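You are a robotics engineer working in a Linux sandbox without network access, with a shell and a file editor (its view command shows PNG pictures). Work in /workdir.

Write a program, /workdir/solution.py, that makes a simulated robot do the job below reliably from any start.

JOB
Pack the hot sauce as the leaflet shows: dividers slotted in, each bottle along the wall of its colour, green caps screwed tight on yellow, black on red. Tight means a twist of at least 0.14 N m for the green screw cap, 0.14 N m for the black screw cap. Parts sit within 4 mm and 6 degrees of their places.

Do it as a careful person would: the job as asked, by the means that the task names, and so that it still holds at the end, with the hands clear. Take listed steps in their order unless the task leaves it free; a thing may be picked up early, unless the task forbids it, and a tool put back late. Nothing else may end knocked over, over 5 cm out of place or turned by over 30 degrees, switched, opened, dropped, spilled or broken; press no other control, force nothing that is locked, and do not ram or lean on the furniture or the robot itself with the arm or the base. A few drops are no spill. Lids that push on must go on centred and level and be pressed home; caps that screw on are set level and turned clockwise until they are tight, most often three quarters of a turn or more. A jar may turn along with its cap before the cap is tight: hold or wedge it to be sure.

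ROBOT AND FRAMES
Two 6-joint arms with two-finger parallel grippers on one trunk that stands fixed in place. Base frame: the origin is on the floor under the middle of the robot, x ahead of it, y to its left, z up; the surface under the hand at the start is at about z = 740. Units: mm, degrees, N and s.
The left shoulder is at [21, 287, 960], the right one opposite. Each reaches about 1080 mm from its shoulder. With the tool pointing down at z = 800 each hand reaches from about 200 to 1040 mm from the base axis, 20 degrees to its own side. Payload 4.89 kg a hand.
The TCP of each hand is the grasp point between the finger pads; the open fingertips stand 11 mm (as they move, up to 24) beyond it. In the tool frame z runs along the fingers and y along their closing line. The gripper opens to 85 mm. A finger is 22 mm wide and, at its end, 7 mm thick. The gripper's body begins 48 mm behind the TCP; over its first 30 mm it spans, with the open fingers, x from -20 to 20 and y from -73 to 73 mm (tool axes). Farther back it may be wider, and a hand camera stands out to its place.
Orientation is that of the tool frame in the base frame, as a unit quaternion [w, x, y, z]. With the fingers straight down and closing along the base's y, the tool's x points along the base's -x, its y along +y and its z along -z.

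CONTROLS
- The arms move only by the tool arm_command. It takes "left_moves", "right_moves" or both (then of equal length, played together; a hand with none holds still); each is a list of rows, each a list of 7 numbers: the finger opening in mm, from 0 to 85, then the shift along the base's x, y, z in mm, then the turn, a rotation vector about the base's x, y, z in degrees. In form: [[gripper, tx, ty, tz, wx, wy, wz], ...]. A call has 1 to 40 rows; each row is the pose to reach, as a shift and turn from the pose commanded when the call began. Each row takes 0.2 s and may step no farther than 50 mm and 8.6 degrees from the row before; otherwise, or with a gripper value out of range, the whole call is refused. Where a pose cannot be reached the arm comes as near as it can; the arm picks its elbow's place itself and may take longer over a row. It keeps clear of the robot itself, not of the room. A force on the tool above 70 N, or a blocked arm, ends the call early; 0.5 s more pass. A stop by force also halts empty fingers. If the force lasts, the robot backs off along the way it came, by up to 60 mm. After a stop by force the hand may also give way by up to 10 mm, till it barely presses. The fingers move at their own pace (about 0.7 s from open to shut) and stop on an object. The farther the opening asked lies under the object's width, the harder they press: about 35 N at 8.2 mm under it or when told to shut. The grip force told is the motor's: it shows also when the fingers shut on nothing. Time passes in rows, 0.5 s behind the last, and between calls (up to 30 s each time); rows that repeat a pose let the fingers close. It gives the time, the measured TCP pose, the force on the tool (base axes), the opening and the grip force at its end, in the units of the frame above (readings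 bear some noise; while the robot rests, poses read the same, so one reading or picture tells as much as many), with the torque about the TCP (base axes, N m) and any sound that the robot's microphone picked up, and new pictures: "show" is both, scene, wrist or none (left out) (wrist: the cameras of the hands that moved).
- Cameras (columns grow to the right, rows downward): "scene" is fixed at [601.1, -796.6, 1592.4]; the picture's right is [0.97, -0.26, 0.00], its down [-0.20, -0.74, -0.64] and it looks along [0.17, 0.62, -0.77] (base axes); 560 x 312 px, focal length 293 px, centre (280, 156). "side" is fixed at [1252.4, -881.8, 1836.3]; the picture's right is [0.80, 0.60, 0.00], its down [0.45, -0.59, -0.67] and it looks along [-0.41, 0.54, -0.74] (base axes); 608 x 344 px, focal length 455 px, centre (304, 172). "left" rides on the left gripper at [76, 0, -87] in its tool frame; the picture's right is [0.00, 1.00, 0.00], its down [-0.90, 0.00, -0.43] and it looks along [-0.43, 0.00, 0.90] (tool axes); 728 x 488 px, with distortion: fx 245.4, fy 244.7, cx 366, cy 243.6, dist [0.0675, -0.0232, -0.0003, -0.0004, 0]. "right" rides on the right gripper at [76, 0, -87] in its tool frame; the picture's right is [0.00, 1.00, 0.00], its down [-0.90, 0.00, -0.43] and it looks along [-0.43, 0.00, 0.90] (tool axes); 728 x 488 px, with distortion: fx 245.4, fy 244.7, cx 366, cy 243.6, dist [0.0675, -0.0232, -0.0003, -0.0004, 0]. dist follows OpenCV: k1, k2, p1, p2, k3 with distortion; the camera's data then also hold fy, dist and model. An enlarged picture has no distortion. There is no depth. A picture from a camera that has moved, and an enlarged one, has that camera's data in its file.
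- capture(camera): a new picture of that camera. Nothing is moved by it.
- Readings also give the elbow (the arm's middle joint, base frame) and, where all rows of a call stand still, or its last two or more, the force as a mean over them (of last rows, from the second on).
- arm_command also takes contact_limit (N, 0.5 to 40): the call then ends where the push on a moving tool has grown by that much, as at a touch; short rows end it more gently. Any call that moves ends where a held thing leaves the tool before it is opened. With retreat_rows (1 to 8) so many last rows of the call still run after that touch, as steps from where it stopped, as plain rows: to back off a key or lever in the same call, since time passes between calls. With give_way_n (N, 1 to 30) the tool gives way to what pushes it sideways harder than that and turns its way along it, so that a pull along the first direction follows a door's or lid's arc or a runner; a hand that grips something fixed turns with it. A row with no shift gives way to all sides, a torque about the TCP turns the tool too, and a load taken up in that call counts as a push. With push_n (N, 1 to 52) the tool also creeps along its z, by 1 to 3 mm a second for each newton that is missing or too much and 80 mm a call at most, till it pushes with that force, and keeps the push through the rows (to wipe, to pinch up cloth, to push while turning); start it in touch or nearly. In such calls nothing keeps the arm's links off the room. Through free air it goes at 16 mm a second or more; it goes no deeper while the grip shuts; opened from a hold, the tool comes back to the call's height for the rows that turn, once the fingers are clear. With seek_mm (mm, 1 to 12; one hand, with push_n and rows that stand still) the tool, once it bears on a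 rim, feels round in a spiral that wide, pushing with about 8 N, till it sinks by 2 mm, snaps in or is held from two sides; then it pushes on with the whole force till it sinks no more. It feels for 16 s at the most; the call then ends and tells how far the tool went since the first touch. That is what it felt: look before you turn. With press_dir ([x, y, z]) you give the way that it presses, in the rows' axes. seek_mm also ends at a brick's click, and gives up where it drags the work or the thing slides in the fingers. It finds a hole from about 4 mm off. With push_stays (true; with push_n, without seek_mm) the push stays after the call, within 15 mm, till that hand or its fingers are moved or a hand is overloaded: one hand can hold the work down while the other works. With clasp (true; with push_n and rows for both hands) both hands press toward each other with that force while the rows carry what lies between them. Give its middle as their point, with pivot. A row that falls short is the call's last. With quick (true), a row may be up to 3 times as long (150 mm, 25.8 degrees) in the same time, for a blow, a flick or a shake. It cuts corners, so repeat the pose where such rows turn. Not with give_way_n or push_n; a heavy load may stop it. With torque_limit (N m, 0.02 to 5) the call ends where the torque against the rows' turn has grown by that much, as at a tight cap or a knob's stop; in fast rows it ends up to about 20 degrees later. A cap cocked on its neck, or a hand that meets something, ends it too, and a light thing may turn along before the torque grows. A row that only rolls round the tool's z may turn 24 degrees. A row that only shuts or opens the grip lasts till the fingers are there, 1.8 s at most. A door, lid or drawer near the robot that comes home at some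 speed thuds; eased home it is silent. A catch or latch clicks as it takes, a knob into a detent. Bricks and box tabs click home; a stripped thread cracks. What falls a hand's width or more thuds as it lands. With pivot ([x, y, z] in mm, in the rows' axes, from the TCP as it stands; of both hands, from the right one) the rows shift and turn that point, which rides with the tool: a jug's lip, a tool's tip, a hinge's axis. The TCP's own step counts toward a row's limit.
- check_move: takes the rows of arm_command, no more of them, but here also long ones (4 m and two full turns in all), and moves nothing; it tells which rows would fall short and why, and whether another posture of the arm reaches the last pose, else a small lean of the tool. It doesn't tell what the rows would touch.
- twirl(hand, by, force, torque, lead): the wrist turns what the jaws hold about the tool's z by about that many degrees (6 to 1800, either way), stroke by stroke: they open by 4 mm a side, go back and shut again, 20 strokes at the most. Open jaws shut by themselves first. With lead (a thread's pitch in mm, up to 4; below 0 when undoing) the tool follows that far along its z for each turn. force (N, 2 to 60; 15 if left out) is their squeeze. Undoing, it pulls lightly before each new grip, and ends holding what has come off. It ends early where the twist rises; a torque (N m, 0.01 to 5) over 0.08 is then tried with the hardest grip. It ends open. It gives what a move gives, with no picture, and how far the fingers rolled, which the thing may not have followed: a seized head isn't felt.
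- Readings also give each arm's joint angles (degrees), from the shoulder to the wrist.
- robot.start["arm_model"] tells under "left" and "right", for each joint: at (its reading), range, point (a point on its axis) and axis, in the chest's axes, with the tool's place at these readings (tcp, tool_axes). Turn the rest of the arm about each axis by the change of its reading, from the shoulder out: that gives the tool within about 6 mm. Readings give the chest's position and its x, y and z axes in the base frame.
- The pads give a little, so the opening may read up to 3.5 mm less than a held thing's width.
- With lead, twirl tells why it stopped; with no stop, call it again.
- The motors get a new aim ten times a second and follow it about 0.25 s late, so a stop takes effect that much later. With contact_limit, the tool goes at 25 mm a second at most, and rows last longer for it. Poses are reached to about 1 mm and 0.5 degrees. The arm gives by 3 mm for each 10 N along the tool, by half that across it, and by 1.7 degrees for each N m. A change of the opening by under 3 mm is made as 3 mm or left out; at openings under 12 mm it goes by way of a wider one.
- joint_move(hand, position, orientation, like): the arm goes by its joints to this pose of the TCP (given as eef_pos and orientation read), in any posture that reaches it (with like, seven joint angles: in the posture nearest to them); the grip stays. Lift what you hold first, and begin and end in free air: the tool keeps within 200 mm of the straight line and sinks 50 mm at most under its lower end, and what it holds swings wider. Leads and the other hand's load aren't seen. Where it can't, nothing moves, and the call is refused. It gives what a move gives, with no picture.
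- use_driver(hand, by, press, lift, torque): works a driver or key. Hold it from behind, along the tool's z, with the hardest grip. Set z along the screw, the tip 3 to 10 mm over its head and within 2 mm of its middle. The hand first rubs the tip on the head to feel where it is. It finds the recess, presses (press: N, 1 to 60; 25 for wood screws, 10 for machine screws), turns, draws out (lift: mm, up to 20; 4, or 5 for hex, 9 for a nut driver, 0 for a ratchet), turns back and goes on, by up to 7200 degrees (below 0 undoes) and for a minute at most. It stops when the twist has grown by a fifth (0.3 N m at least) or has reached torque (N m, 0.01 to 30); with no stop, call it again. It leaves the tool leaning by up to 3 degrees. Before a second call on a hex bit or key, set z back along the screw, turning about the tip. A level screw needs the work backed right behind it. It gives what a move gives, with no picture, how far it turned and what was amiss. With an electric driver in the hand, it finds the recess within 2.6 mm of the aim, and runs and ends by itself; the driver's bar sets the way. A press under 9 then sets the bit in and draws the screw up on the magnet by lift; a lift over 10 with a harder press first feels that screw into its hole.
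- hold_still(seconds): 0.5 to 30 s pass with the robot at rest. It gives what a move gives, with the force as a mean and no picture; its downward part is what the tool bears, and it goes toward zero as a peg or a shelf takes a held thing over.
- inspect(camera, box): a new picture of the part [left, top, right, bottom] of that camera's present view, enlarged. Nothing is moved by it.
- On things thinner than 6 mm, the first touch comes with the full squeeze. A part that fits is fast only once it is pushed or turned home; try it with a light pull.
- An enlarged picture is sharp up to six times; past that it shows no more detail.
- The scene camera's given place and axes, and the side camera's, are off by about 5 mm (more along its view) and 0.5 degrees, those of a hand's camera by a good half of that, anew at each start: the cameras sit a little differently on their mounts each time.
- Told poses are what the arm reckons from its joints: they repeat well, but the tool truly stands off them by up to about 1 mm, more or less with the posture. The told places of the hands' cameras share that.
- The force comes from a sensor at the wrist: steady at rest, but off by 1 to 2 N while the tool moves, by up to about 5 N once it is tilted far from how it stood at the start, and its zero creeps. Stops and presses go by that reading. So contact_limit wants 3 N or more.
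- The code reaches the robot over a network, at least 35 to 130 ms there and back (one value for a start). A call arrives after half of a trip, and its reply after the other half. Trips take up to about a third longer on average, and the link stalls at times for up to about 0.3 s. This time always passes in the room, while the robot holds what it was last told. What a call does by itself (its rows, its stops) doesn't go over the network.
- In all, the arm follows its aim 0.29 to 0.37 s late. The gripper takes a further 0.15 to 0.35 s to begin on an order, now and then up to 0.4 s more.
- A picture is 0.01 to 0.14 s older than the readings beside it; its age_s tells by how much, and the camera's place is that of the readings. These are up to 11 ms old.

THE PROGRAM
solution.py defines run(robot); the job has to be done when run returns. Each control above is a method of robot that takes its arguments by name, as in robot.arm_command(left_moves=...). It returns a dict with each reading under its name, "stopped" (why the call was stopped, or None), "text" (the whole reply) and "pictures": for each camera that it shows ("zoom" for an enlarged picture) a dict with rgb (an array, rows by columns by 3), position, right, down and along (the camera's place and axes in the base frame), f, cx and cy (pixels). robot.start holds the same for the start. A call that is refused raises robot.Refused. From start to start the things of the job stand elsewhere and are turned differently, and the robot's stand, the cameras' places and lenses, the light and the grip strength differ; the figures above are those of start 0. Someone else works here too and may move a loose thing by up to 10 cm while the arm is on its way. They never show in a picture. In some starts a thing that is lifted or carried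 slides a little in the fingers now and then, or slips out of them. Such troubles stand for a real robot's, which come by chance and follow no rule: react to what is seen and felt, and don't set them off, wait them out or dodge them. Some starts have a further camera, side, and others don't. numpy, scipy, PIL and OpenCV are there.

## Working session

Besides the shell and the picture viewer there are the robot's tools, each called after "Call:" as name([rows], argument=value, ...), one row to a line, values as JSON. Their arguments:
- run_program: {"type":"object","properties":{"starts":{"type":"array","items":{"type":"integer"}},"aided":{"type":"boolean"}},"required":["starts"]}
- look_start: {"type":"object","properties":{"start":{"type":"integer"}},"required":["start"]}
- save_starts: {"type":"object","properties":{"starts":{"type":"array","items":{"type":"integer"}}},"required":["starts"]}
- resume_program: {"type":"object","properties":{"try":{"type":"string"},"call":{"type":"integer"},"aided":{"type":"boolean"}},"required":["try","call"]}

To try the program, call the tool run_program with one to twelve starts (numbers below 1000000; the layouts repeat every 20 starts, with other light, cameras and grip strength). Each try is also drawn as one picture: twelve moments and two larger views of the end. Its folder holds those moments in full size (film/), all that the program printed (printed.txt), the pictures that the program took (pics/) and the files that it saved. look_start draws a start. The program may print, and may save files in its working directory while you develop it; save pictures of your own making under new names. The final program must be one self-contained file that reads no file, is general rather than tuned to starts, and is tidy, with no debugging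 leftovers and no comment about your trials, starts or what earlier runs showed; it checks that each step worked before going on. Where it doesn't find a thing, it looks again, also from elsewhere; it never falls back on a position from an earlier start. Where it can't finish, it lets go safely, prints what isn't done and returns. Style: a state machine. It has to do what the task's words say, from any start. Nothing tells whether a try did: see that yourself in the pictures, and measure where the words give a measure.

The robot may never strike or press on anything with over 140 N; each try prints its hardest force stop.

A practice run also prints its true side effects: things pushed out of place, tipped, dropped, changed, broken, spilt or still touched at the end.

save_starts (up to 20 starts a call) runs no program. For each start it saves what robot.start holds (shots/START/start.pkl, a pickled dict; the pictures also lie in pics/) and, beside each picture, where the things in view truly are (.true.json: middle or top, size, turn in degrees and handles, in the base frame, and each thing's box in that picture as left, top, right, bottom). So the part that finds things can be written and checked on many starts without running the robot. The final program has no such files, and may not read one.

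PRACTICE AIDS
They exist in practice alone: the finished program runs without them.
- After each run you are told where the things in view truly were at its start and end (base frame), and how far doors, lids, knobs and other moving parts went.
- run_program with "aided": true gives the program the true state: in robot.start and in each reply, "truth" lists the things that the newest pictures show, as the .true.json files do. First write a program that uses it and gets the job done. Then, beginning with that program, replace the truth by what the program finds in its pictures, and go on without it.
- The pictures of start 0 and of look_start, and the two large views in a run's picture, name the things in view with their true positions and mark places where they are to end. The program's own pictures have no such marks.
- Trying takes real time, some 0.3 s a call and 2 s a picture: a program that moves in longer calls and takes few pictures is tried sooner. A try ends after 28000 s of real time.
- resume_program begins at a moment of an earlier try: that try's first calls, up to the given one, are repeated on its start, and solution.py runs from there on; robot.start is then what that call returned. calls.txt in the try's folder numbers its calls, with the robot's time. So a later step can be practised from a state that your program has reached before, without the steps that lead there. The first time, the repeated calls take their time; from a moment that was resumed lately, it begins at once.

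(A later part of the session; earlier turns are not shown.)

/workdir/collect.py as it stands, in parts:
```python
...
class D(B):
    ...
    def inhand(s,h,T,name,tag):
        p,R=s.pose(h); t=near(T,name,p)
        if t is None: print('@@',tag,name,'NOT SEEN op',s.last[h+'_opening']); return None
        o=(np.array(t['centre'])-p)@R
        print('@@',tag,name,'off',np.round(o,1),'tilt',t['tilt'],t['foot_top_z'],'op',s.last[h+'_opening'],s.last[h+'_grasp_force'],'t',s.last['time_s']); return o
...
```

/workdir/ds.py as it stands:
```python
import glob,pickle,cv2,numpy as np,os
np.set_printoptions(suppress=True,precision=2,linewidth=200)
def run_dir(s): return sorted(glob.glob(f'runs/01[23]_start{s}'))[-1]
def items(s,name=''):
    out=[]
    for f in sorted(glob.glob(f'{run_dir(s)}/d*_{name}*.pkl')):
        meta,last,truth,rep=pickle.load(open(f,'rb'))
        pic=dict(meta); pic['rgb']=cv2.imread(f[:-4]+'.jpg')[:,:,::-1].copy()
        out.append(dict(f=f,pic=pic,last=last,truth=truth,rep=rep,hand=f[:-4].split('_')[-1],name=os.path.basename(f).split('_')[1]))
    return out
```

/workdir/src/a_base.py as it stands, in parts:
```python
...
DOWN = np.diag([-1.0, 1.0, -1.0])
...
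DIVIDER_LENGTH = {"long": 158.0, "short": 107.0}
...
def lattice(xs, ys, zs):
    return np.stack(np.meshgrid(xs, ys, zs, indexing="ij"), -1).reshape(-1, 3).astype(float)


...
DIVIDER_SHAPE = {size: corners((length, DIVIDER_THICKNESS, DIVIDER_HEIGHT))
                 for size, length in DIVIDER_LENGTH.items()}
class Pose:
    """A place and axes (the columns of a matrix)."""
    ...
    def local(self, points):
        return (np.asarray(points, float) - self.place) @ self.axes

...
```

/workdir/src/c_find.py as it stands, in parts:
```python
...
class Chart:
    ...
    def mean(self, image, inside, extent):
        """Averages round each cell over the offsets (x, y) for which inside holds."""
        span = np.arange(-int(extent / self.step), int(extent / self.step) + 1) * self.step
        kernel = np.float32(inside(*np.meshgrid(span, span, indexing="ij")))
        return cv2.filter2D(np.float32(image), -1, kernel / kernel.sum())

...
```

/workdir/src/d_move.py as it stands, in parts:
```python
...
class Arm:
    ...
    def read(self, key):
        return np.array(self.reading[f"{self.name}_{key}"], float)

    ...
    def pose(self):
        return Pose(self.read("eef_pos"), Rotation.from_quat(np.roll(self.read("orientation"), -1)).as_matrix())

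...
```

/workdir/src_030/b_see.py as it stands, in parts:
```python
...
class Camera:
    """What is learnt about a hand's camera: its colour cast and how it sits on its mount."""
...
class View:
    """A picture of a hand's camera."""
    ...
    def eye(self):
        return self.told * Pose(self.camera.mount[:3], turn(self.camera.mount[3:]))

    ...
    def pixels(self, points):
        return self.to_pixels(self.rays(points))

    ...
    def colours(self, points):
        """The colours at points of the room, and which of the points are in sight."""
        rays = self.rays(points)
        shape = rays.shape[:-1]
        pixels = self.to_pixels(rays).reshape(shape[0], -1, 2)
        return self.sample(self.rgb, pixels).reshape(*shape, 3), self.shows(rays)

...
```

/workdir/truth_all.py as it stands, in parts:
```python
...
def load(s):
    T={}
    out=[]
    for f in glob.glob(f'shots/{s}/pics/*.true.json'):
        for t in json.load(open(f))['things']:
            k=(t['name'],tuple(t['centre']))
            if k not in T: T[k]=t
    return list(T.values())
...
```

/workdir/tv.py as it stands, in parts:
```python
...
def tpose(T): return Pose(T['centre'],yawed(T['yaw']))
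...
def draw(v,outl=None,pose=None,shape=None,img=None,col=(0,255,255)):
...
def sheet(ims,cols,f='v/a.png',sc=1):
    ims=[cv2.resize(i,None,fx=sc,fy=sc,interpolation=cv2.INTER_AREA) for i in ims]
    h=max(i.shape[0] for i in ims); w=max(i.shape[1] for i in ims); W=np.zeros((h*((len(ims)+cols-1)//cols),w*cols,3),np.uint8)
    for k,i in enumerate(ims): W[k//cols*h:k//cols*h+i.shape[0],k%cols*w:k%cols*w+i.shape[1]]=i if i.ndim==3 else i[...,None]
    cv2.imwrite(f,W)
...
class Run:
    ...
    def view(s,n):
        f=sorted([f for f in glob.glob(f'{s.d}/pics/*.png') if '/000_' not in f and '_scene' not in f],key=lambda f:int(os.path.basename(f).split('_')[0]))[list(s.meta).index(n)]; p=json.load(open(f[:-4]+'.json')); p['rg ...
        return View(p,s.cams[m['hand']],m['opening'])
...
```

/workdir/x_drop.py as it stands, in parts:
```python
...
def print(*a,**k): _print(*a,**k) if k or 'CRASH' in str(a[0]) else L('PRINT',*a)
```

```bash
cd /workdir && cat src/b_see.py; cat tv.py ed.py
```

```text
# ---------------------------------------------------------------- pictures

WARM, COOL = np.array([1.0, 0.0, -1.0]), np.array([-1.0, 0.0, 1.0])
GREEN, DARK, PALE = np.array([-1.0, 1.0, 0.0]), np.full(3, -0.5), np.array([1.5, 0.0, -0.75])


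class Camera:
    """What is learnt about a hand's camera: its colour cast and how it sits on its mount."""

    def __init__(self):
        self.tint = np.ones(3)
        self.mount = np.zeros(6)


class View:
    """A picture of a hand's camera."""

    def __init__(self, picture, camera, opening):
        self.camera, self.opening = camera, opening
        self.raw = np.asarray(picture["rgb"])[..., :3]
        axes = np.stack([picture[k] for k in ("right", "down", "along")], 1)
        self.told = Pose(picture["position"], Rotation.from_matrix(axes).as_matrix())
        self.focal = np.array([picture["f"], picture.get("fy", picture["f"])], float)
        self.centre = np.array([picture["cx"], picture["cy"]], float)
        self.radial = np.array(picture.get("dist", (0, 0))[:2], float)
        self.size = np.array(self.raw.shape[1::-1])
        self._rgb = None

    @property
    def eye(self):
        return self.told * Pose(self.camera.mount[:3], turn(self.camera.mount[3:]))

    @property
    def rgb(self):
        """The picture without its colour cast, scaled so that the table is near 1."""
        if self._rgb is None:
            rgb = cv2.GaussianBlur(self.raw.astype(np.float32), (0, 0), 0.7)
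            self._rgb = rgb / np.float32(self.camera.tint)
        return self._rgb

    def rays(self, points):
        local = self.eye.local(points)
        return local[..., :2] / np.maximum(local[..., 2:], 1.0)

    def to_pixels(self, rays):
        square = np.minimum((rays ** 2).sum(-1, keepdims=True), 2.9)
        bend = 1 + square * (self.radial[0] + square * self.radial[1])
        return rays * bend * self.focal + self.centre

    def pixels(self, points):
        return self.to_pixels(self.rays(points))

    def shows(self, rays):
        """Which rays lie in the picture and pass the gripper."""
        pixels, across, down = self.to_pixels(rays), np.abs(rays[..., 0]), rays[..., 1]
        inside = ((pixels > 1) & (pixels < self.size - 2)).all(-1) & ((rays ** 2).sum(-1) < 2.9)
        before_fingers = down < 0.04 + 0.55 * np.maximum(0, across - 0.45)
        between_fingers = (across < (self.opening / 2 - 4) / 128) & (down < 0.55)
        return inside & (before_fingers | between_fingers)

    def sample(self, image, pixels):
        pixels = np.float32(pixels)
        return cv2.remap(image, pixels[..., 0], pixels[..., 1], cv2.INTER_LINEAR,
                         borderMode=cv2.BORDER_REPLICATE)

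    def colours(self, points):
        """The colours at points of the room, and which of the points are in sight."""
        rays = self.rays(points)
        shape = rays.shape[:-1]
        pixels = self.to_pixels(rays).reshape(shape[0], -1, 2)
        return self.sample(self.rgb, pixels).reshape(*shape, 3), self.shows(rays)

    def beside(self, solids):
        """A picture that is 0 where one of the convex solids shows, else 1."""
        free = np.ones(self.raw.shape[:2], np.uint8)
        for solid in solids:
            pixels = np.clip(self.pixels(solid), -3000, 3000)
            cv2.fillConvexPoly(free, cv2.convexHull(np.int32(np.round(pixels))), 0)
        return np.float32(cv2.erode(free, np.ones((5, 5), np.uint8)))


def has_colour(rgb, colour):
    r, g, b = rgb[..., 0], rgb[..., 1], rgb[..., 2]
    if colour == "red":
        return (r > 0.3) & (g < 0.5 * r) & (b < 0.5 * r)
    if colour == "yellow":
        return (r > 0.4) & (g > 0.55 * r) & (g < 0.95 * r) & (b < 0.33 * r)
    if colour == "green":
        return (g > 0.2) & (g > 1.35 * r) & (g > 1.2 * b)
    if colour == "tan":
        return (r > 0.4) & (g > 0.6 * r) & (g < 0.95 * r) & (b > 0.33 * r) & (b < 0.8 * r)
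    if colour == "card":
        return (r > 0.45) & (g > 0.74 * r) & (g < 1.03 * r) & (b > 0.36 * r) & (b < 0.8 * r)
    if colour == "cream":
        return (r > 0.6) & (g > 0.85 * r) & (b > 0.5 * r) & (b < 0.88 * r)
    brightest = rgb.max(-1)
    if colour == "table":
        return (rgb.min(-1) > 0.84 * brightest) & (brightest > 0.5)
    return rgb.min(-1) > 0.75 * brightest - 0.03


def silhouette(view, shape, pose):
    """Points along the outline that a convex shape has in a view, and its direction there, in the shape's frame."""
    order = cv2.convexHull(np.float32(view.rays(pose(shape))), returnPoints=False)[:, 0]
    spacing = max(np.ptp(shape, axis=0).max() / 40, 1.5)
    own, along = [], []
    for a, b in zip(shape[order], shape[np.roll(order, -1)]):
        length = np.linalg.norm(b - a)
        count = max(round(length / spacing), 3 if length > 2.9 else 1)
        own += [a + (b - a) * (k + 1) / (count + 1) for k in range(count)]
        along += [unit(b - a)] * count
    return np.array(own), np.array(along)


class Outline:
    """Where a view shows the edge of a convex shape, searched near where it is expected."""

    def __init__(self, view, free, shape, pose, cue, reach):
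        own, along = silhouette(view, shape, pose)
        rays = view.rays(pose(own))
        keep = view.shows(rays) & (view.sample(free, view.to_pixels(rays)[None])[0] > 0.5)
        self.view, self.own, self.share = view, own[keep], keep.mean()
        if not keep.any():
            return
        pixels = view.pixels(pose(self.own))
        tangent = view.pixels(pose(self.own + 0.5 * along[keep])) - pixels
        tangent /= np.linalg.norm(tangent, axis=1, keepdims=True) + 1e-9
        self.normal = np.c_[tangent[:, 1], -tangent[:, 0]]
        self.scale = view.eye.local(pose(self.own))[:, 2] / view.focal[0]
        half = int(np.clip(reach / np.median(self.scale), 2, 60)) + 2
        steps = np.arange(-half, half + 1)
        line = pixels[:, None] + steps[:, None] * self.normal[:, None]
        level = sum(view.sample(view.rgb, line + k * tangent[:, None]) for k in (-1, 0, 1)) @ cue / 3
        fall = level[:, :-2] - level[:, 2:]
        steep = ndimage.gaussian_filter1d(np.tanh(2 * level) if cue is WARM else level, 1.2, 1, 1)
        nearness = 1 - 0.4 * (steps[1:-1] / half) ** 2
        best = np.clip((-steep[:, 1:-1] * nearness).argmax(1), 1, fall.shape[1] - 2)
        window = np.clip(best[:, None] + np.arange(-2, 3), 0, fall.shape[1] - 1)
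        weight = np.maximum(np.take_along_axis(fall, window, 1), 0) ** 2 + 1e-9
        offset = (steps[1:-1][window] * weight).sum(1) / weight.sum(1)
        self.found = pixels + offset[:, None] * self.normal
        self.clear = np.sqrt(weight.max(1)) > 0.04

    def misses(self, pose):
        """How far each edge point lies from the shape's outline at this pose."""
        gap = self.view.pixels(pose(self.own)) - self.found
        return (gap * self.normal).sum(1) * self.scale * self.clear


def fit(views, shape, pose, cue, freedom, reaches, hiders=(), cameras=()):
    """Moves a convex shape until its outline lies on the edges in the views.

    freedom is how far the pose may be off in its three shifts and turns; the mounts of the
    given cameras are fitted along with it. Gives the pose and the share of outline that agrees.
    """
    spread = np.concatenate([freedom] + [[3, 3, 3, 0.4, 0.4, 0.4]] * len(cameras))
    free = np.flatnonzero(spread)
    change = np.concatenate([np.zeros(6)] + [camera.mount for camera in cameras])

    def apply(values):
        change[free] = values * spread[free]
        for k, camera in enumerate(cameras, 1):
            camera.mount = change[6 * k:6 * k + 6].copy()
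        return pose.moved(change[:3], change[3:6])

    def misses(values):
        trial = apply(values)
        return np.concatenate([outline.misses(trial) for outline in outlines])

    values, identity = change[free] / spread[free], np.eye(len(free))
    masks = [view.beside(hiders) for view in views]
    for reach in reaches:
        outlines = [Outline(*pair, shape, apply(values), cue, reach) for pair in zip(views, masks)]
        outlines = [outline for outline in outlines if len(outline.own) >= 6]
        if not outlines:
            return pose, 0.0
        noise = np.concatenate([0.3 + o.scale for o in outlines])
        base = misses(values)
        slopes = np.stack([misses(values + 0.01 * row) - base for row in identity], 1) / 0.01
        step = np.zeros(len(free))
        for tolerance in np.geomspace(reach, max(reach / 8, 0.4), 8):
            weight = 1 / (1 + ((base + slopes @ step) / tolerance) ** 2) ** 2 / noise ** 2 / 4
            weighted = slopes.T * weight
            step = -np.linalg.solve(weighted @ slopes + identity, weighted @ base + values)
        values = values + step
    result = apply(values)
    agree = np.concatenate([o.clear & (np.abs(o.misses(result)) < 0.4 + o.scale) for o in outlines])
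    return result, agree.mean()
import sys,time
from ds import *
def src(*names): return ''.join(open(f'/workdir/src/{n}').read() for n in names)
exec(compile(src('a_base.py','b_see.py','c_find.py'),'vis','exec'))
def mkviews(its,cams): return [View(it['pic'],cams[it['hand']],it['last'][it['hand']+'_opening']) for it in its]
def tints(s):
    cams={h:Camera() for h in HANDS}
    G=lattice(np.arange(500,900,8),np.arange(-500,450,8),[740])
    V=mkviews(items(s,'survey'),cams); T={h:[] for h in HANDS}
    for v,it in zip(V,items(s,'survey')):
        c,ok=v.colours(G); T[it['hand']].append(c[ok])
    for h in HANDS: cams[h].tint=np.median(np.vstack(T[h]),0)
    return cams
def tpose(T): return Pose(T['centre'],yawed(T['yaw']))
def tnear(L,name,p=None):
    L=[t for t in L if name in t['name']]
    return min(L,key=lambda t:0 if p is None else np.linalg.norm(np.array(t['centre'][:len(p)])-p)) if L else None
def toolpose(it):
    h=it['hand'];q=it['last'][h+'_orientation']; return Pose(it['last'][h+'_eef_pos'],Rotation.from_quat([*q[1:],q[0]]).as_matrix())
def draw(v,outl=None,pose=None,shape=None,img=None,col=(0,255,255)):
    if img is None: img=np.ascontiguousarray(v.raw[:,:,::-1]).copy()
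    if outl is not None and len(outl.own):
        m=np.abs(outl.misses(pose))
        for p,e,c in zip(outl.found,m,outl.clear): cv2.circle(img,(int(p[0]*16),int(p[1]*16)),24,(255,0,0) if not c else (0,255,0) if e<0.6 else (255,0,255),-1,cv2.LINE_AA,4)
    if shape is not None:
        h=cv2.convexHull(np.float32(v.pixels(pose(shape))))
        cv2.polylines(img,[np.int32(h*16)],True,col,1,cv2.LINE_AA,4)
    return img
def sheet(ims,cols,f='v/a.png',sc=1):
    ims=[cv2.resize(i,None,fx=sc,fy=sc,interpolation=cv2.INTER_AREA) for i in ims]
    h=max(i.shape[0] for i in ims); w=max(i.shape[1] for i in ims); W=np.zeros((h*((len(ims)+cols-1)//cols),w*cols,3),np.uint8)
    for k,i in enumerate(ims): W[k//cols*h:k//cols*h+i.shape[0],k%cols*w:k%cols*w+i.shape[1]]=i if i.ndim==3 else i[...,None]
    cv2.imwrite(f,W)
def loadcal(s):
    c=pickle.load(open('/workdir/calib.pkl','rb'))[s]; cams={h:Camera() for h in HANDS}
    cams['left'].mount,cams['right'].mount,cams['left'].tint,cams['right'].tint=c; return cams
def alltruth(s): return list({(t['name'],tuple(t['centre'])):t for it in items(s,'survey') for t in it['truth']}.values())
def OL(v,shape,pose,cue,reach=1.5,hiders=()): return Outline(v,v.beside(hiders),shape,pose,cue,reach)

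import json
class Run:
    def __init__(s,name):
        s.d=sorted(glob.glob(f'/workdir/runs/{name}*'))[-1]; s.meta,c=pickle.load(open(s.d+'/meta.pkl','rb')); s.cams={h:Camera() for h in c}
        for h in c: s.cams[h].mount,s.cams[h].tint=c[h]
    def view(s,n):
        f=sorted([f for f in glob.glob(f'{s.d}/pics/*.png') if '/000_' not in f and '_scene' not in f],key=lambda f:int(os.path.basename(f).split('_')[0]))[list(s.meta).index(n)]; p=json.load(open(f[:-4]+'.json')); p['rgb']=cv2.imread(f)[:,:,::-1].copy(); m=s.meta[n]
        return View(p,s.cams[m['hand']],m['opening'])
    def tool(s,n): return Pose(*s.meta[n]['tool'])
    def carton(s,n): return Pose(*s.meta[n]['carton'])
    def nums(s,state): return [n for n,m in s.meta.items() if m['state']==state]
def sub(p,a,b,n=1):
    p='/workdir/'+p; s=open(p).read(); assert s.count(a)>=1,(p,a); assert n==0 or s.count(a)==1,('many',p,a); open(p,'w').write(s.replace(a,b))
def between(p,a,b,new):
    p='/workdir/'+p; s=open(p).read(); i=s.index(a); j=s.index(b,i+1) if b else len(s); open(p,'w').write(s[:i]+new+s[j:])
```

```bash
cd /workdir && grep -n -v "pic \|feel\|held " runs/037_start5*/log.txt | cut -c1-190 | sed -n 1,75p
```

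```text
3:[2 t0 p2 cpu0] get_bearings 
4:[42 t77 p18 cpu17] find_dividers 
8:   carton [636.7 -64.  777.1] 156.7 things ['red bottle [ 491. -518.  810.] 0', 'red bottle [ 679. -476.  810.] 0', 'red bottle [ 654. -311.  810.] 0', 'yellow bottle [ 852. -460.  810.] 0
9:[48 t94 p21 cpu18] look_into_carton 
10:[48 t94 p21 cpu18] choose 
11:   plan long divider [756.9 200.1 774.9] left lean 0 roll -83 -> insert [0. 0. 2.]
12:[48 t94 p21 cpu18] approach 
14:   measure long divider 1.0 (array([-0.1, -0.3,  0. ]), 'err [-0.2 -0.1 -1.1] yaw 0.0 ttilt 0')
15:[51 t101 p22 cpu18] take 
18:[55 t107 p22 cpu18] insert 
19:   heard ['heard: thud']
20:DROP long divider at [657. -20. 908.] -> [([666.0, 25.0, 744.0], 90)]
21:[58 t112 p23 cpu18] recover dev drop
22:PRINT Trouble: dev drop
23:[59 t114 p23 cpu18] survey 
24:[77 t138 p31 cpu26] find_dividers 
28:   carton [637.  -65.3 777.1] 156.8 things ['red bottle [ 491. -517.  810.] 0', 'red bottle [ 679. -477.  810.] 0', 'red bottle [ 654. -312.  810.] 0', 'yellow bottle [ 852. -461.  810.] 
29:[84 t160 p34 cpu27] look_into_carton 
32:   measure long divider 0.0 None
33:   in sight long divider False
36:   measure long divider 0.08 None
37:   in sight long divider False
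40:   measure long divider 0.03 None
41:   in sight long divider False
42:[94 t170 p40 cpu27] find_fallen_dividers 
47:   fallen [('long divider', array([666.,  25., 744.]), 91, 'err [-0.5 -0.4 -0.1] yaw 0.6 ttilt 90')]
48:[103 t190 p44 cpu29] choose 
49:   plan long divider [665.5  24.6 743.9] right lean 20 roll 41 -> push (array([754.1,   8.3, 743.9]), 91)
50:[103 t190 p44 cpu30] approach 
53:   measure long divider 0.53 None
54:[108 t204 p45 cpu30] push 
56:   pushed [ 88.5 -16.3   0. ] to [693.9  19.8 743.9]
57:[112 t211 p45 cpu30] examine 
62:   examined [694.   23.6 743.9] 89 err [-0.   0.6 -0.1] yaw 0.0 ttilt 90
63:[122 t232 p49 cpu31] choose 
64:   plan long divider [694.   23.6 743.9] left lean 20 roll 68 -> push (array([670.3,  42. , 743.9]), 89)
65:[122 t232 p49 cpu32] approach 
68:   measure long divider 0.75 (array([1.1, 0.9, 0. ]), 'err [ 1.1  1.5 -0.1] yaw -0.2 ttilt 90')
69:[125 t239 p50 cpu32] push 
71:   pushed [-24.8  17.6   0. ] to [670.5  41.5 743.9]
72:[129 t246 p50 cpu32] examine 
77:   examined [672.3  31.9 743.7] 86 err [ 0.3 -0.1 -0.3] yaw -0.4 ttilt 87
78:[137 t260 p54 cpu34] choose 
79:   plan green cap [795.   70.5 748.5] left lean 0 roll 1 -> set_down (array([850. , 130. , 748.5]), 0)
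80:[137 t260 p54 cpu37] approach 
82:   measure green cap 0.99 (array([1. , 2.3, 0. ]), 'err [ 0.  -0.2  0.5] yaw 8.0 ttilt 0')
83:[140 t269 p55 cpu37] take 
86:[144 t276 p55 cpu37] set_down 
88:[148 t282 p55 cpu37] choose 
89:   plan black cap [572.5  94.5 748.5] left lean 0 roll -10 -> set_down (array([570. , 150. , 748.5]), 0)
90:[148 t282 p55 cpu40] approach 
92:   measure black cap 1.0 (array([0.7, 1.1, 0. ]), 'err [0.2 0.6 0.5] yaw 80.0 ttilt 0')
93:[151 t289 p56 cpu40] take 
96:[155 t296 p56 cpu40] set_down 
98:[159 t302 p56 cpu40] choose 
99:[159 t302 p56 cpu41] recover no long divider is within reach
100:PRINT Trouble: no long divider is within reach
101:[161 t305 p56 cpu41] survey 
102:[180 t331 p64 cpu49] find_dividers 
106:   carton [636.2 -66.2 777.1] 157.5 things ['red bottle [ 680. -479.  810.] 0', 'red bottle [ 491. -516.  810.] 0', 'red bottle [ 654. -311.  810.] 0', 'yellow bottle [ 852. -461.  810.]
107:[187 t352 p67 cpu49] look_into_carton 
110:   measure long divider 0.0 None
111:   in sight long divider False
114:   measure long divider 0.08 None
115:   in sight long divider False
118:   measure long divider 0.03 None
119:   in sight long divider False
120:[197 t363 p73 cpu50] find_fallen_dividers 
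125:   fallen [('long divider', array([672.,  32., 744.]), 86, 'err [ 0.4 -0.1 -0.1] yaw -0.5 ttilt 87')]
126:[206 t382 p77 cpu52] choose 
127:   plan long divider [672.4  31.9 743.9] left lean 0 roll 76 -> push (array([722.4,  -1.2, 743.9]), 86)
128:[206 t382 p77 cpu53] approach 
131:   measure long divider 0.7 (array([0.4, 0.3, 0. ]), 'err [ 0.8  0.2 -0.1] yaw -0.5 ttilt 87')
132:[209 t390 p78 cpu53] push 
134:   pushed [ 49.6 -33.4   0. ] to [722.6  -1.1 743.9]
```

```bash
cd /workdir && grep -n -v "pic \|held \|in sight\|\] choose\|\] approach\|PRINT" runs/037_start5*/log.txt | cut -c1-150 | awk -F: '$1>134' | sed -n 1,70p
```

```text
135:[213 t398 p78 cpu53] examine 
140:   examined [718.   -4.4 744.4] 90 err [ 1.  -0.4  0.4] yaw 0.1 ttilt 90
142:[223 t418 p82 cpu55] recover the long divider is getting no nearer to its place
144:[225 t422 p82 cpu55] survey 
145:[244 t448 p90 cpu62] find_dividers 
149:   carton [636.1 -68.4 777.1] 156.9 things ['red bottle [ 680. -479.  810.] 0', 'red bottle [ 491. -516.  810.] 0', 'red bottle [ 654. -311.  810.
150:[251 t469 p93 cpu63] look_into_carton 
153:   measure long divider 0.01 None
157:   measure long divider 0.15 None
161:   measure long divider 0.03 None
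163:[261 t480 p99 cpu63] find_fallen_dividers 
176:   fallen [('long divider', array([717.,  -4., 744.]), 90, 'err [ 0.3 -0.3 -0.1] yaw 0.2 ttilt 90')]
178:   plan long divider [717.3  -4.3 743.9] left lean 0 roll 0 -> hand_over [0. 0. 2.]
181:   measure long divider 0.73 (array([-0.1, -0. ,  0. ]), 'err [ 0.2 -0.3 -0.1] yaw 0.2 ttilt 90')
182:[292 t548 p112 cpu68] take 
183:   feel False at [778.3 -29.5 759.6] above goal 0.0
185:[296 t554 p112 cpu68] hand_over 
187:   measure long divider 0.85 (array([1.6, 0.1, 0. ]), 'err [ 1.7  0.3 -0.9] yaw -0.0 ttilt 45')
188:   feel False at [ 561.3  -23.8 1045.4] above goal -0.2
190:[304 t571 p113 cpu68] insert 
192:   carton 0.99 err [ 0.8 -0.1  0.1] yaw 0.1 ttilt 0
193:   feel True at [636.2 -68.1 875.4] above goal 66.7
194:   feel True at [635.  -67.  868.8] above goal 60.1
195:   feel True at [635.4 -68.9 859.3] above goal 50.6
196:   feel True at [638.3 -69.3 849. ] above goal 40.3
197:   feel True at [636.4 -66.  847.1] above goal 38.4
198:   feel True at [633.9 -66.7 857.2] above goal 48.5
199:   feel True at [634.4 -69.2 862. ] above goal 53.3
200:   feel True at [634.9 -70.3 861.8] above goal 53.1
201:   feel True at [636.8 -70.3 861.7] above goal 53.0
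202:   feel True at [638.9 -69.4 861.6] above goal 52.9
203:   feel True at [638.  -67.3 862.2] above goal 53.5
204:   feel True at [638.4 -65.2 862.5] above goal 53.8
205:   feel True at [634.9 -65.3 863.1] above goal 54.4
206:[346 t640 p114 cpu69] recover the long divider does not go into its place
208:   feel True at [716.8  -3.7 858.5] above goal 47.0
209:[351 t648 p114 cpu69] survey 
210:[371 t676 p122 cpu77] find_dividers 
214:   carton [700.5 -38.  777. ] 148.8 things ['red bottle [ 680. -480.  810.] 0', 'red bottle [ 491. -517.  810.] 0', 'red bottle [ 654. -312.  810.
215:[378 t697 p125 cpu78] look_into_carton 
218:   measure long divider 0.03 None
222:   measure long divider 0.02 None
226:   measure long divider 0.0 None
228:[388 t708 p131 cpu78] find_fallen_dividers 
237:   fallen [('long divider', array([697.,   5., 820.]), 28, 'err [-12.3   6.    7.7] yaw -0.6 ttilt 28')]
239:   plan long divider [696.7   5.  819.7] left lean 13 roll -1 -> insert [0. 0. 2.]
242:   measure long divider 0.95 (array([ 0.4, -0.4,  0. ]), 'err [-11.9   5.7   7.7] yaw -0.5 ttilt 28')
243:[410 t760 p140 cpu82] take 
244:   feel False at [709.9  -0.1 853.3] above goal 0.6
246:[414 t768 p140 cpu82] recover the part slipped out of the fingers
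248:[416 t770 p140 cpu82] survey 
249:[434 t795 p148 cpu90] find_dividers 
253:   carton [700.1 -37.9 777. ] 148.9 things ['red bottle [ 680. -479.  810.] 0', 'red bottle [ 491. -516.  810.] 0', 'red bottle [ 654. -311.  810.
254:[441 t816 p151 cpu90] look_into_carton 
257:   measure long divider 0.03 None
261:   measure long divider 0.03 None
265:   measure long divider 0.01 None
267:[451 t827 p157 cpu91] find_fallen_dividers 
276:   fallen [('long divider', array([711.,  -1., 812.]), 28, 'err [ 0.6 -0.7 -0.4] yaw 0.2 ttilt 28')]
277:[469 t867 p165 cpu94] give_up 
278:[470 t869 p165 cpu94] finish 
280:EVAL bad 15 10.5,-36.9,33.0 t28|134.7,-210.9,-3.0|119.7,-189.2,-3.0|-50.7,233.1,-7.0|-101.7,233.1,-7.0|-152.7,233.1,-7.0|-142.8,245.1,-7.0|200.1,1
281:end calls 471 t 873.4 pics 165
```

```bash
cd /workdir && cat > t40.py <<'E'
import glob,re,collections
C=collections.Counter(); odd=[]
for d in sorted(glob.glob('runs/0*')):
    try: Ls=open(d+'/log.txt').read().split('\n')
    except: continue
    plan='';st='';f=[]
    for l in Ls:
        if l.startswith('   plan'): plan=' '.join(l.split()[1:3])+(' HO' if 'hand_over' in l else '')
        if l.startswith('['):
            if st in('insert','set_on') and f:
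                C[(plan,len(f)>1)]+=1
                if len(f)>1: odd.append((d[5:],plan,f[:6],l.split('] ')[1][:12]))
            st=l.split('] ')[1].split()[0]; f=[]
        if l.startswith('   feel'): f.append(round(float(l.split()[-1])))
print(sorted(C.items()))
for o in odd: print(*o)
E
python3 t40.py
```

```text
[(('black cap', False), 76), (('black cap', True), 2), (('green cap', False), 68), (('long divider', False), 49), (('long divider HO', False), 2), (('long divider HO', True), 1), (('red bottle', False), 121), (('red bottle', True), 3), (('short divider', False), 86), (('short divider', True), 4), (('short divider HO', False), 6), (('short divider HO', True), 2), (('yellow bottle', False), 102)]
016_start7 short divider [36, 0] check_seat 
022_start11 black cap [16, 7] screw 
022_start16 short divider [36, 0] check_seat 
022_start16 short divider [35, 35, 0] check_seat 
025_start11 black cap [16, 7] screw 
026_start33 short divider [37, 0] check_seat 
031_start0 short divider HO [37, 0] check_seat 
032_start8 short divider HO [39, 1] check_seat 
037_start2 red bottle [30, 31, 29, 29, 30, 30] recover the 
037_start2 red bottle [67, 67, 66, 66, 65, 64] recover the 
037_start2 red bottle [66, 65, 64, 64, 63, 30] recover the 
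037_start5 long divider HO [67, 60, 51, 40, 38, 48] recover the 
```

```bash
cd /workdir && for d in runs/01[5-9]* runs/02[2356]* runs/030*; do grep -H "inhand" $d/log.txt 2>/dev/null; done | python3 -c "
import sys,re
for l in sys.stdin:
    m=re.search(r'runs/(\S+)/log.txt:\s+inhand (\S+) \[(.*?)\]',l); v=[float(x) for x in m[3].split()]
    if max(map(abs,v))>2.2: print(m[1],m[2],v,l.split(']',1)[1].strip()[:50])
" | head -30
```

```text
022_start11 0.93 [-2.8, 0.0, 0.4] err [-1.1  0.1 -0.1] yaw 6.1 ttilt 0
022_start12 0.63 [2.4, 0.0, -2.1] err [ 1.5 -1.9  1.5] yaw 28.1 ttilt 0
022_start19 0.71 [-2.5, 0.0, 1.2] err [-1.3 -0.1 -0.1] yaw 61.1 ttilt 0
023_start13 1.0 [0.2, 0.0, 2.6] err [-1.5 -0.4  0.7] yaw 80.4 ttilt 0
023_start5 0.69 [1.3, 0.0, -2.6] err [-0.1  0.1 -0.4] yaw 51.3 ttilt 0
025_start10 0.89 [-0.1, 0.0, -3.5] err [ 0.1 -0.4  0.3] yaw 52.8 ttilt 1
025_start11 0.94 [-2.4, 0.0, 0.6] err [-0.9  0.2 -0.2] yaw 5.8 ttilt 0
025_start17 1.0 [1.0, 0.0, 4.2] err [-0.2  0.1  1.3] yaw -10.3 ttilt 0
025_start6 1.0 [0.8, 0.0, 3.1] err [-0.7 -0.4  0.2] yaw -35.4 ttilt 0
025_start6 0.7 [-0.1, 0.0, -2.3] err [-0.2  0.1 -0.4] yaw -75.4 ttilt 0
026_start22 0.91 [-2.3, 0.0, 0.0] err [-1.1  0.2 -0.1] yaw -30.7 ttilt 0
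026_start25 0.82 [2.5, 0.0, -1.4] err [0.6 0.1 0.8] yaw -23.6 ttilt 0
026_start25 0.71 [2.7, 0.0, -1.3] err [ 0.4 -0.4  0.6] yaw 51.4 ttilt 0
026_start29 0.79 [3.5, 0.0, -1.2] err [1.8 0.3 0.3] yaw 63.8 ttilt 0
026_start29 0.66 [2.7, 0.0, -0.5] err [ 1.   0.  -0.3] yaw -42.0 ttilt 0
026_start45 0.95 [-2.7, 0.0, 0.0] err [-1.   0.1 -0.3] yaw -54.7 ttilt 0
026_start45 0.71 [-0.1, 0.0, -3.2] err [-1.   0.1 -0.3] yaw 51.1 ttilt 0
026_start46 0.75 [-1.1, 0.0, -2.7] err [-0.3  1.2  0.6] yaw -76.0 ttilt 1
```

```bash
cd /workdir && cat > t41.py <<'E'
from tv import *
import re
def cases():
    for d in sorted(glob.glob('runs/02[256]_*')+glob.glob('runs/03[1-37]_*')):
        try: R=Run(d[5:]+''); Ls=open(d+'/log.txt').read().split('\n')
        except Exception as e: continue
        if R.d!='/workdir/'+d: R.d='/workdir/'+d; R.meta,c=pickle.load(open(R.d+'/meta.pkl','rb')); R.cams={h:Camera() for h in c}; [setattr(R.cams[h],'mount',c[h][0]) or setattr(R.cams[h],'tint',c[h][1]) for h in c]
        plan='';st=''
        for l in Ls:
            if l.startswith('   plan'): plan=l.split()[1:3]
            if l.startswith('['): st=l.split('] ')[1].split()[0]
            if l.startswith('   pic') and st=='insert' and plan[1]=='divider':
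                n=int(l.split()[1]); tool=R.tool(n)
                T=[t for t in R.meta[n]['truth'] if 'divider' in t['name'] and plan[0] in t['name'] and t['centre'][2]>830]
                if T: yield d[5:],n,plan[0],R.view(n),tool,T[0]
if __name__=='__main__':
    C=list(cases()); print(len(C)); pickle.dump([(d,n,s,dict(rgb=v.raw,position=v.told.place,right=v.told.axes[:,0],down=v.told.axes[:,1],along=v.told.axes[:,2],f=v.focal[0],cx=v.centre[0],cy=v.centre[1]),v.camera.mount,v.camera.tint,v.opening,t.place,t.axes,T) for d,n,s,v,t,T in C],open('/tmp/inhand.pkl','wb'))
    ims=[]
    for d,n,s,v,tool,T in C[::5][:24]:
        p=tpose(T); e=max((p((k*DIVIDER_LENGTH[s]/2,0,32)) for k in(-1,1)),key=lambda q:tool.local(q)[0])
        px=v.pixels(e).astype(int); im=cv2.copyMakeBorder(np.ascontiguousarray(v.raw[:,:,::-1]),200,200,200,200,0)
        cv2.circle(im,tuple(int(x) for x in px+200+(30,0)),3,(255,0,0),-1)
        ims.append(im[px[1]+120:px[1]+300,px[0]+120:px[0]+280])
    sheet(ims,8)
E
python3 t41.py
```

```text
91
```

View /workdir/v/a.png

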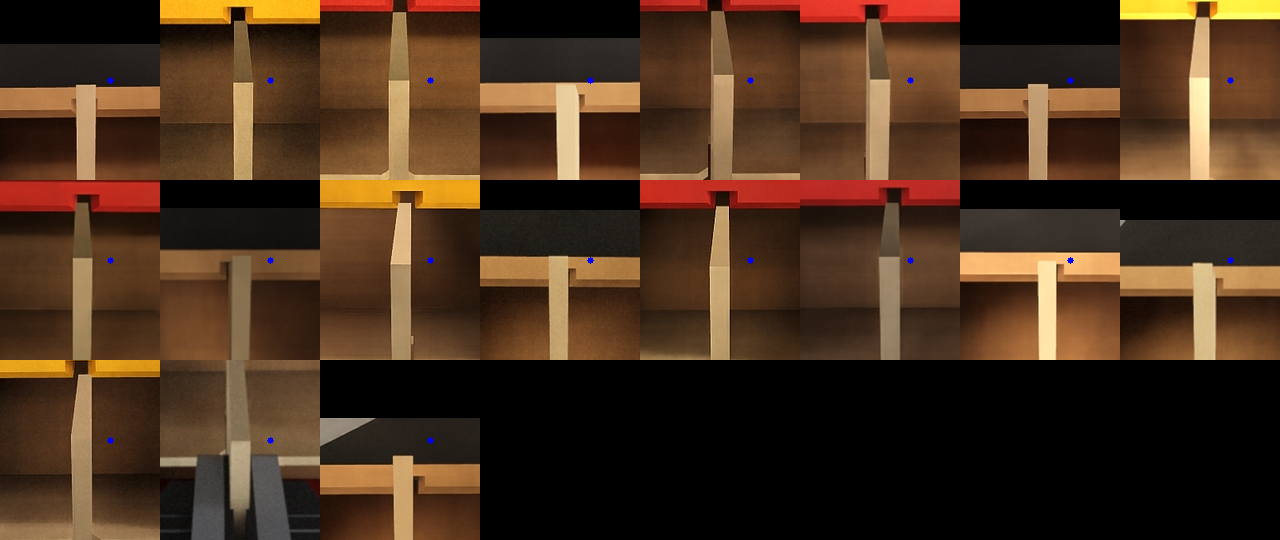

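```bash
cd /workdir && cat > t42.py <<'E'
from tv import *
def end_shift(view, size, pose):
    half = DIVIDER_SHAPE[size].max(0)
    way = np.sign(pose.local(view.eye.place)[0])
    span = np.arange(-9, 9, 0.1)
    rgb, seen = view.colours(pose(lattice(way * (half[0] + span), (-0.6, 0, 0.6), [half[2]]).reshape(-1, 3, 3)))
    slope = np.linalg.norm(ndimage.gaussian_filter1d(np.log(rgb.mean(1) + 0.05), 4, 0, 1), axis=1)
    return way, span, slope, seen.all(1)
out=[]
for d,n,s,pic,mount,tint,op,tp,ta,T in pickle.load(open('/tmp/inhand.pkl','rb')):
    c=Camera(); c.mount,c.tint=mount,tint; v=View(pic,c,op); p=tpose(T); tool=Pose(tp,ta)
    way,span,slope,seen=end_shift(v,s,p)
    pk=[k for k in range(3,len(span)-3) if slope[k]==slope[max(k-6,0):k+7].max() and seen[k]]
    k=next((k for k in pk if slope[k]>0.008),None)
    noise=slope[:60].max()
    out.append((d,s,None if k is None else round(span[k],1),None if k is None else round(slope[k],3),round(noise,4),seen.all(),T['tilt']))
a=np.array([o[2] for o in out if o[2] is not None]); print(len(out),len(a),np.percentile(a,[5,25,50,75,95]))
print('strength',np.percentile([o[3] for o in out if o[3]],[0,5,25,50]),'noise',np.percentile([o[4] for o in out],[50,75,95,100]))
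for o in out:
    if o[2] is None or abs(o[2])>1.2 or 'HO' in o[0] or o[0][:3]=='037': print(*o)
E
python3 t42.py
```

```text
91 87 [-1.73 -0.4   0.1   0.75  1.57]
strength [0.01 0.01 0.04 0.08] noise [0.   0.   0.01 0.02]
022_start17 long -3.5 0.016 0.0157 False 0
025_start10 long 1.5 0.236 0.0013 False 0
025_start10 short 3.4 0.025 0.0053 True 0
025_start10 short None None 0.0017 True 0
025_start17 short 1.6 0.087 0.0042 True 0
025_start17 short 1.4 0.076 0.0061 True 0
026_start22 long 1.7 0.217 0.0025 False 0
026_start25 long 1.6 0.219 0.0014 False 0
026_start29 short -6.6 0.01 0.0098 True 0
026_start46 short -7.1 0.01 0.0104 True 0
031_start0 short None None 0.0036 True 0
031_start0 short 6.7 0.023 0.0041 True 1
032_start13 long -3.1 0.009 0.0093 False 0
032_start13 short 1.4 0.052 0.0039 True 0
033_start0 short None None 0.0048 True 0
037_start2 long 1.5 0.231 0.0034 False 0
037_start2 short None None 0.0049 False 0
037_start2 short -0.6 0.069 0.0032 True 0
037_start3 long -0.6 0.024 0.0042 False 0
037_start3 short -0.2 0.077 0.0072 True 0
037_start3 short -0.6 0.103 0.0065 True 0
037_start5 long -2.0 0.243 0.008 False 1
```

```bash
cd /workdir && cat > t43.py <<'E'
from tv import *
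exec(open('t42.py').read().split('out=[]')[0].split('from tv import *')[1])
out=[]
for d,n,s,pic,mount,tint,op,tp,ta,T in pickle.load(open('/tmp/inhand.pkl','rb')):
    c=Camera(); c.mount,c.tint=mount,tint; v=View(pic,c,op); tool=Pose(tp,ta)
    p=tpose(T); p=Pose(tool((0,0,36)),tool.axes@DOWN)
    way,span,slope,seen=end_shift(v,s,p)
    pk=[k for k in range(3,len(span)-3) if slope[k]==slope[max(k-6,0):k+7].max() and seen[k]]
    k=next((k for k in pk if slope[k]>0.035),None)
    out.append((d,s,None if k is None else round(span[k],1),None if k is None else round(slope[k],3),tool.local(T['centre']).round(1),round(180-tool.tilt)))
for s in('long','short'):
    a=np.array([o[2] for o in out if o[2] is not None and o[1]==s and o[5]==0 and abs(o[4][0])<6]); print(s,len(a),np.percentile(a,[0,5,25,50,75,95,100]))
for o in out:
    if o[2] is None or abs(o[2])>1.0: print(*o)
E
python3 t43.py
```

```text
long 32 [-0.9  -0.74 -0.33  0.2   0.8   1.63  2.  ]
short 52 [-2.2  -0.84 -0.4  -0.    0.53  8.4   8.5 ]
022_start12 long 2.0 0.234 [ 1.7 -0.1 41.1] 0
022_start15 short None None [-1.  -0.2 38.3] 0
022_start15 short None None [-0.5 -0.3 35.8] 1
022_start16 short 7.4 0.036 [-0.6 -1.2 34.3] 0
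022_start16 short 8.4 0.113 [-0.8 -0.9 35.1] 0
022_start17 long 1.2 0.235 [ 0.7  1.1 35.9] 0
022_start18 short 8.2 0.135 [-0.7 -0.1 37.1] 0
022_start18 short 8.1 0.16 [-0.8  0.3 36.3] 0
025_start10 short 8.5 0.041 [ 0.1  0.9 34.6] 0
025_start10 short 8.3 0.289 [-1.1  0.5 35.2] 0
025_start17 long 1.5 0.214 [ 0.7  0.6 36.4] 0
025_start6 short 1.4 0.105 [-0.3 -0.2 41.5] 0
026_start25 short -1.4 0.036 [-0.8 -0.1 35.2] 0
026_start38 short None None [-0.2 -0.4 46.6] 0
026_start38 short 8.4 0.303 [ 0.1  0.3 36. ] 0
031_start0 long 1.8 0.225 [ 0.9 -0.4 33.5] 0
031_start0 short None None [-0.3  0.1 34.3] 0
031_start0 short None None [ 1.3 -0.4 35.4] 0
032_start14 long 1.3 0.239 [ 0.1 -0.7 34.5] 0
032_start8 short -2.2 0.079 [-1.7  0.5 35.7] 0
033_start0 short None None [ 0.1 -0.4 34.5] 0
033_start0 short 8.5 0.062 [-0.5  0.1 33.8] 0
037_start2 short -8.1 0.048 [-30.6   0.   35.9] 0
```

```bash
cd /workdir && cat > t44.py <<'E'
from tv import *
for d,n,s,pic,mount,tint,op,tp,ta,T in pickle.load(open('/tmp/inhand.pkl','rb')):
    if d=='037_start5':
        c=Camera(); c.mount,c.tint=mount,tint; v=View(pic,c,op); tool=Pose(tp,ta); print(n,T,tool.local(T['centre']),tool.place,tool.yaw)
        R=Run('037_start5'); print([t for t in R.meta[n]['truth'] if 'carton' in t['name']])
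        cv2.imwrite('v/a.png',draw(v,None,tpose(T),DIVIDER_SHAPE[s]))
E
python3 t44.py
```

```text
307 {'name': 'long divider', 'centre': [633.0, -68.0, 858.0], 'size': [158.0, 3.0, 64.0], 'yaw': -23.0, 'tilt': 1, 'foot_top_z': [825.0, 891.0]} [ 1.89  0.17 34.51] [634.9 -68.8 892.5] 156.93001416837177
[{'name': 'sauce carton', 'centre': [636.0, -68.0, 777.0], 'size': [166.0, 115.0, 68.0], 'yaw': 157.0, 'tilt': 0, 'foot_top_z': [743.0, 811.0]}]
```

View /workdir/v/a.png

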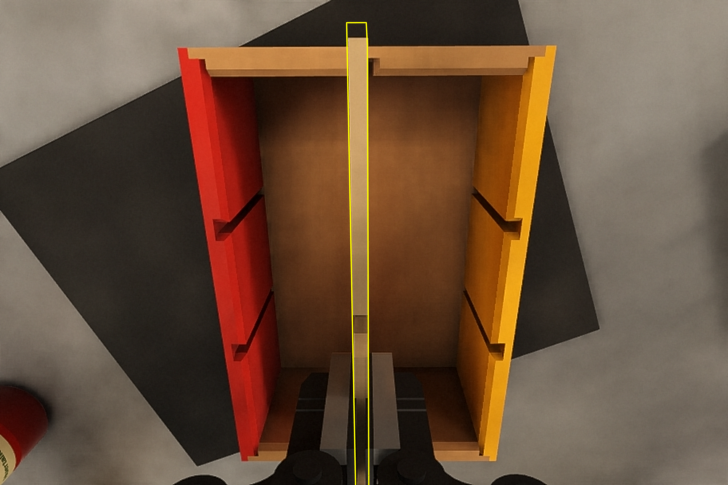

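```bash
cd /workdir && grep "plan\|DROP\|recover\|examined" runs/037_start3*/log.txt | cut -c1-170 | tail -22
```

```text
   plan red bottle [ 686.8 -491.6  810. ] right lean 0 roll 4 -> insert [-51.   25.5  40. ]
   plan yellow bottle [851.3 -72.6 810. ] right lean 0 roll 0 -> insert [ 51.  -25.5  40. ]
DROP yellow bottle at [776.  39. 988.] -> [([880.0, 39.0, 762.0], 90)]
[429 t798 p145 cpu83] recover dev drop
   plan yellow bottle [882.3  40.5 762.5] left lean 0 roll 27 -> set_down (array([890. , 370. , 762.5]), 90)
   plan yellow bottle [ 609.2 -220.2  810. ] right lean 0 roll -7 -> insert [ 51.  -25.5  40. ]
   plan yellow bottle [890.  370.  762.5] left lean 0 roll -6 -> set_down (array([890. , 370. , 762.5]), 90)
   plan yellow bottle [890.  370.  762.5] left lean 0 roll -6 -> set_down (array([890. , 370. , 762.5]), 90)
   plan yellow bottle [890.  370.  762.5] left lean 0 roll -6 -> set_down (array([890. , 370. , 762.5]), 90)
   plan yellow bottle [890.  370.  762.5] left lean 0 roll -6 -> set_down (array([890. , 370. , 762.5]), 90)
   plan yellow bottle [890.  370.  762.5] left lean 0 roll -6 -> set_down (array([890. , 370. , 762.5]), 90)
   plan yellow bottle [890.  370.  762.5] left lean 0 roll -6 -> set_down (array([890. , 370. , 762.5]), 90)
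   plan yellow bottle [890.  370.  762.5] left lean 0 roll -6 -> set_down (array([890. , 370. , 762.5]), 90)
[557 t1051 p165 cpu113] recover the yellow bottle is getting no nearer to its place
   plan yellow bottle [ 774.2 -403.   810. ] right lean 0 roll -6 -> insert [  0.  -25.5  40. ]
DROP yellow bottle at [781. -60. 988.] -> [([792.0, -341.0, 763.0], 90)]
[595 t1125 p179 cpu125] recover dev drop
   plan yellow bottle [ 792.9 -341.3  763.3] right lean 46 roll -53 -> set_down (array([ 730., -390.,  810.]), 0)
   plan yellow bottle [ 730. -390.  810.] right lean 0 roll -6 -> insert [  0.  -25.5  40. ]
   plan yellow bottle [891.4 369.6 762.9] left lean 0 roll -6 -> set_down (array([790. , 430. , 762.5]), 90)
   plan yellow bottle [790.  430.  762.5] left lean 30 roll -8 -> set_down (array([790., 430., 810.]), 0)
   plan yellow bottle [790. 430. 810.] left lean 0 roll 4 -> insert [-51.  -25.5  40. ]
```

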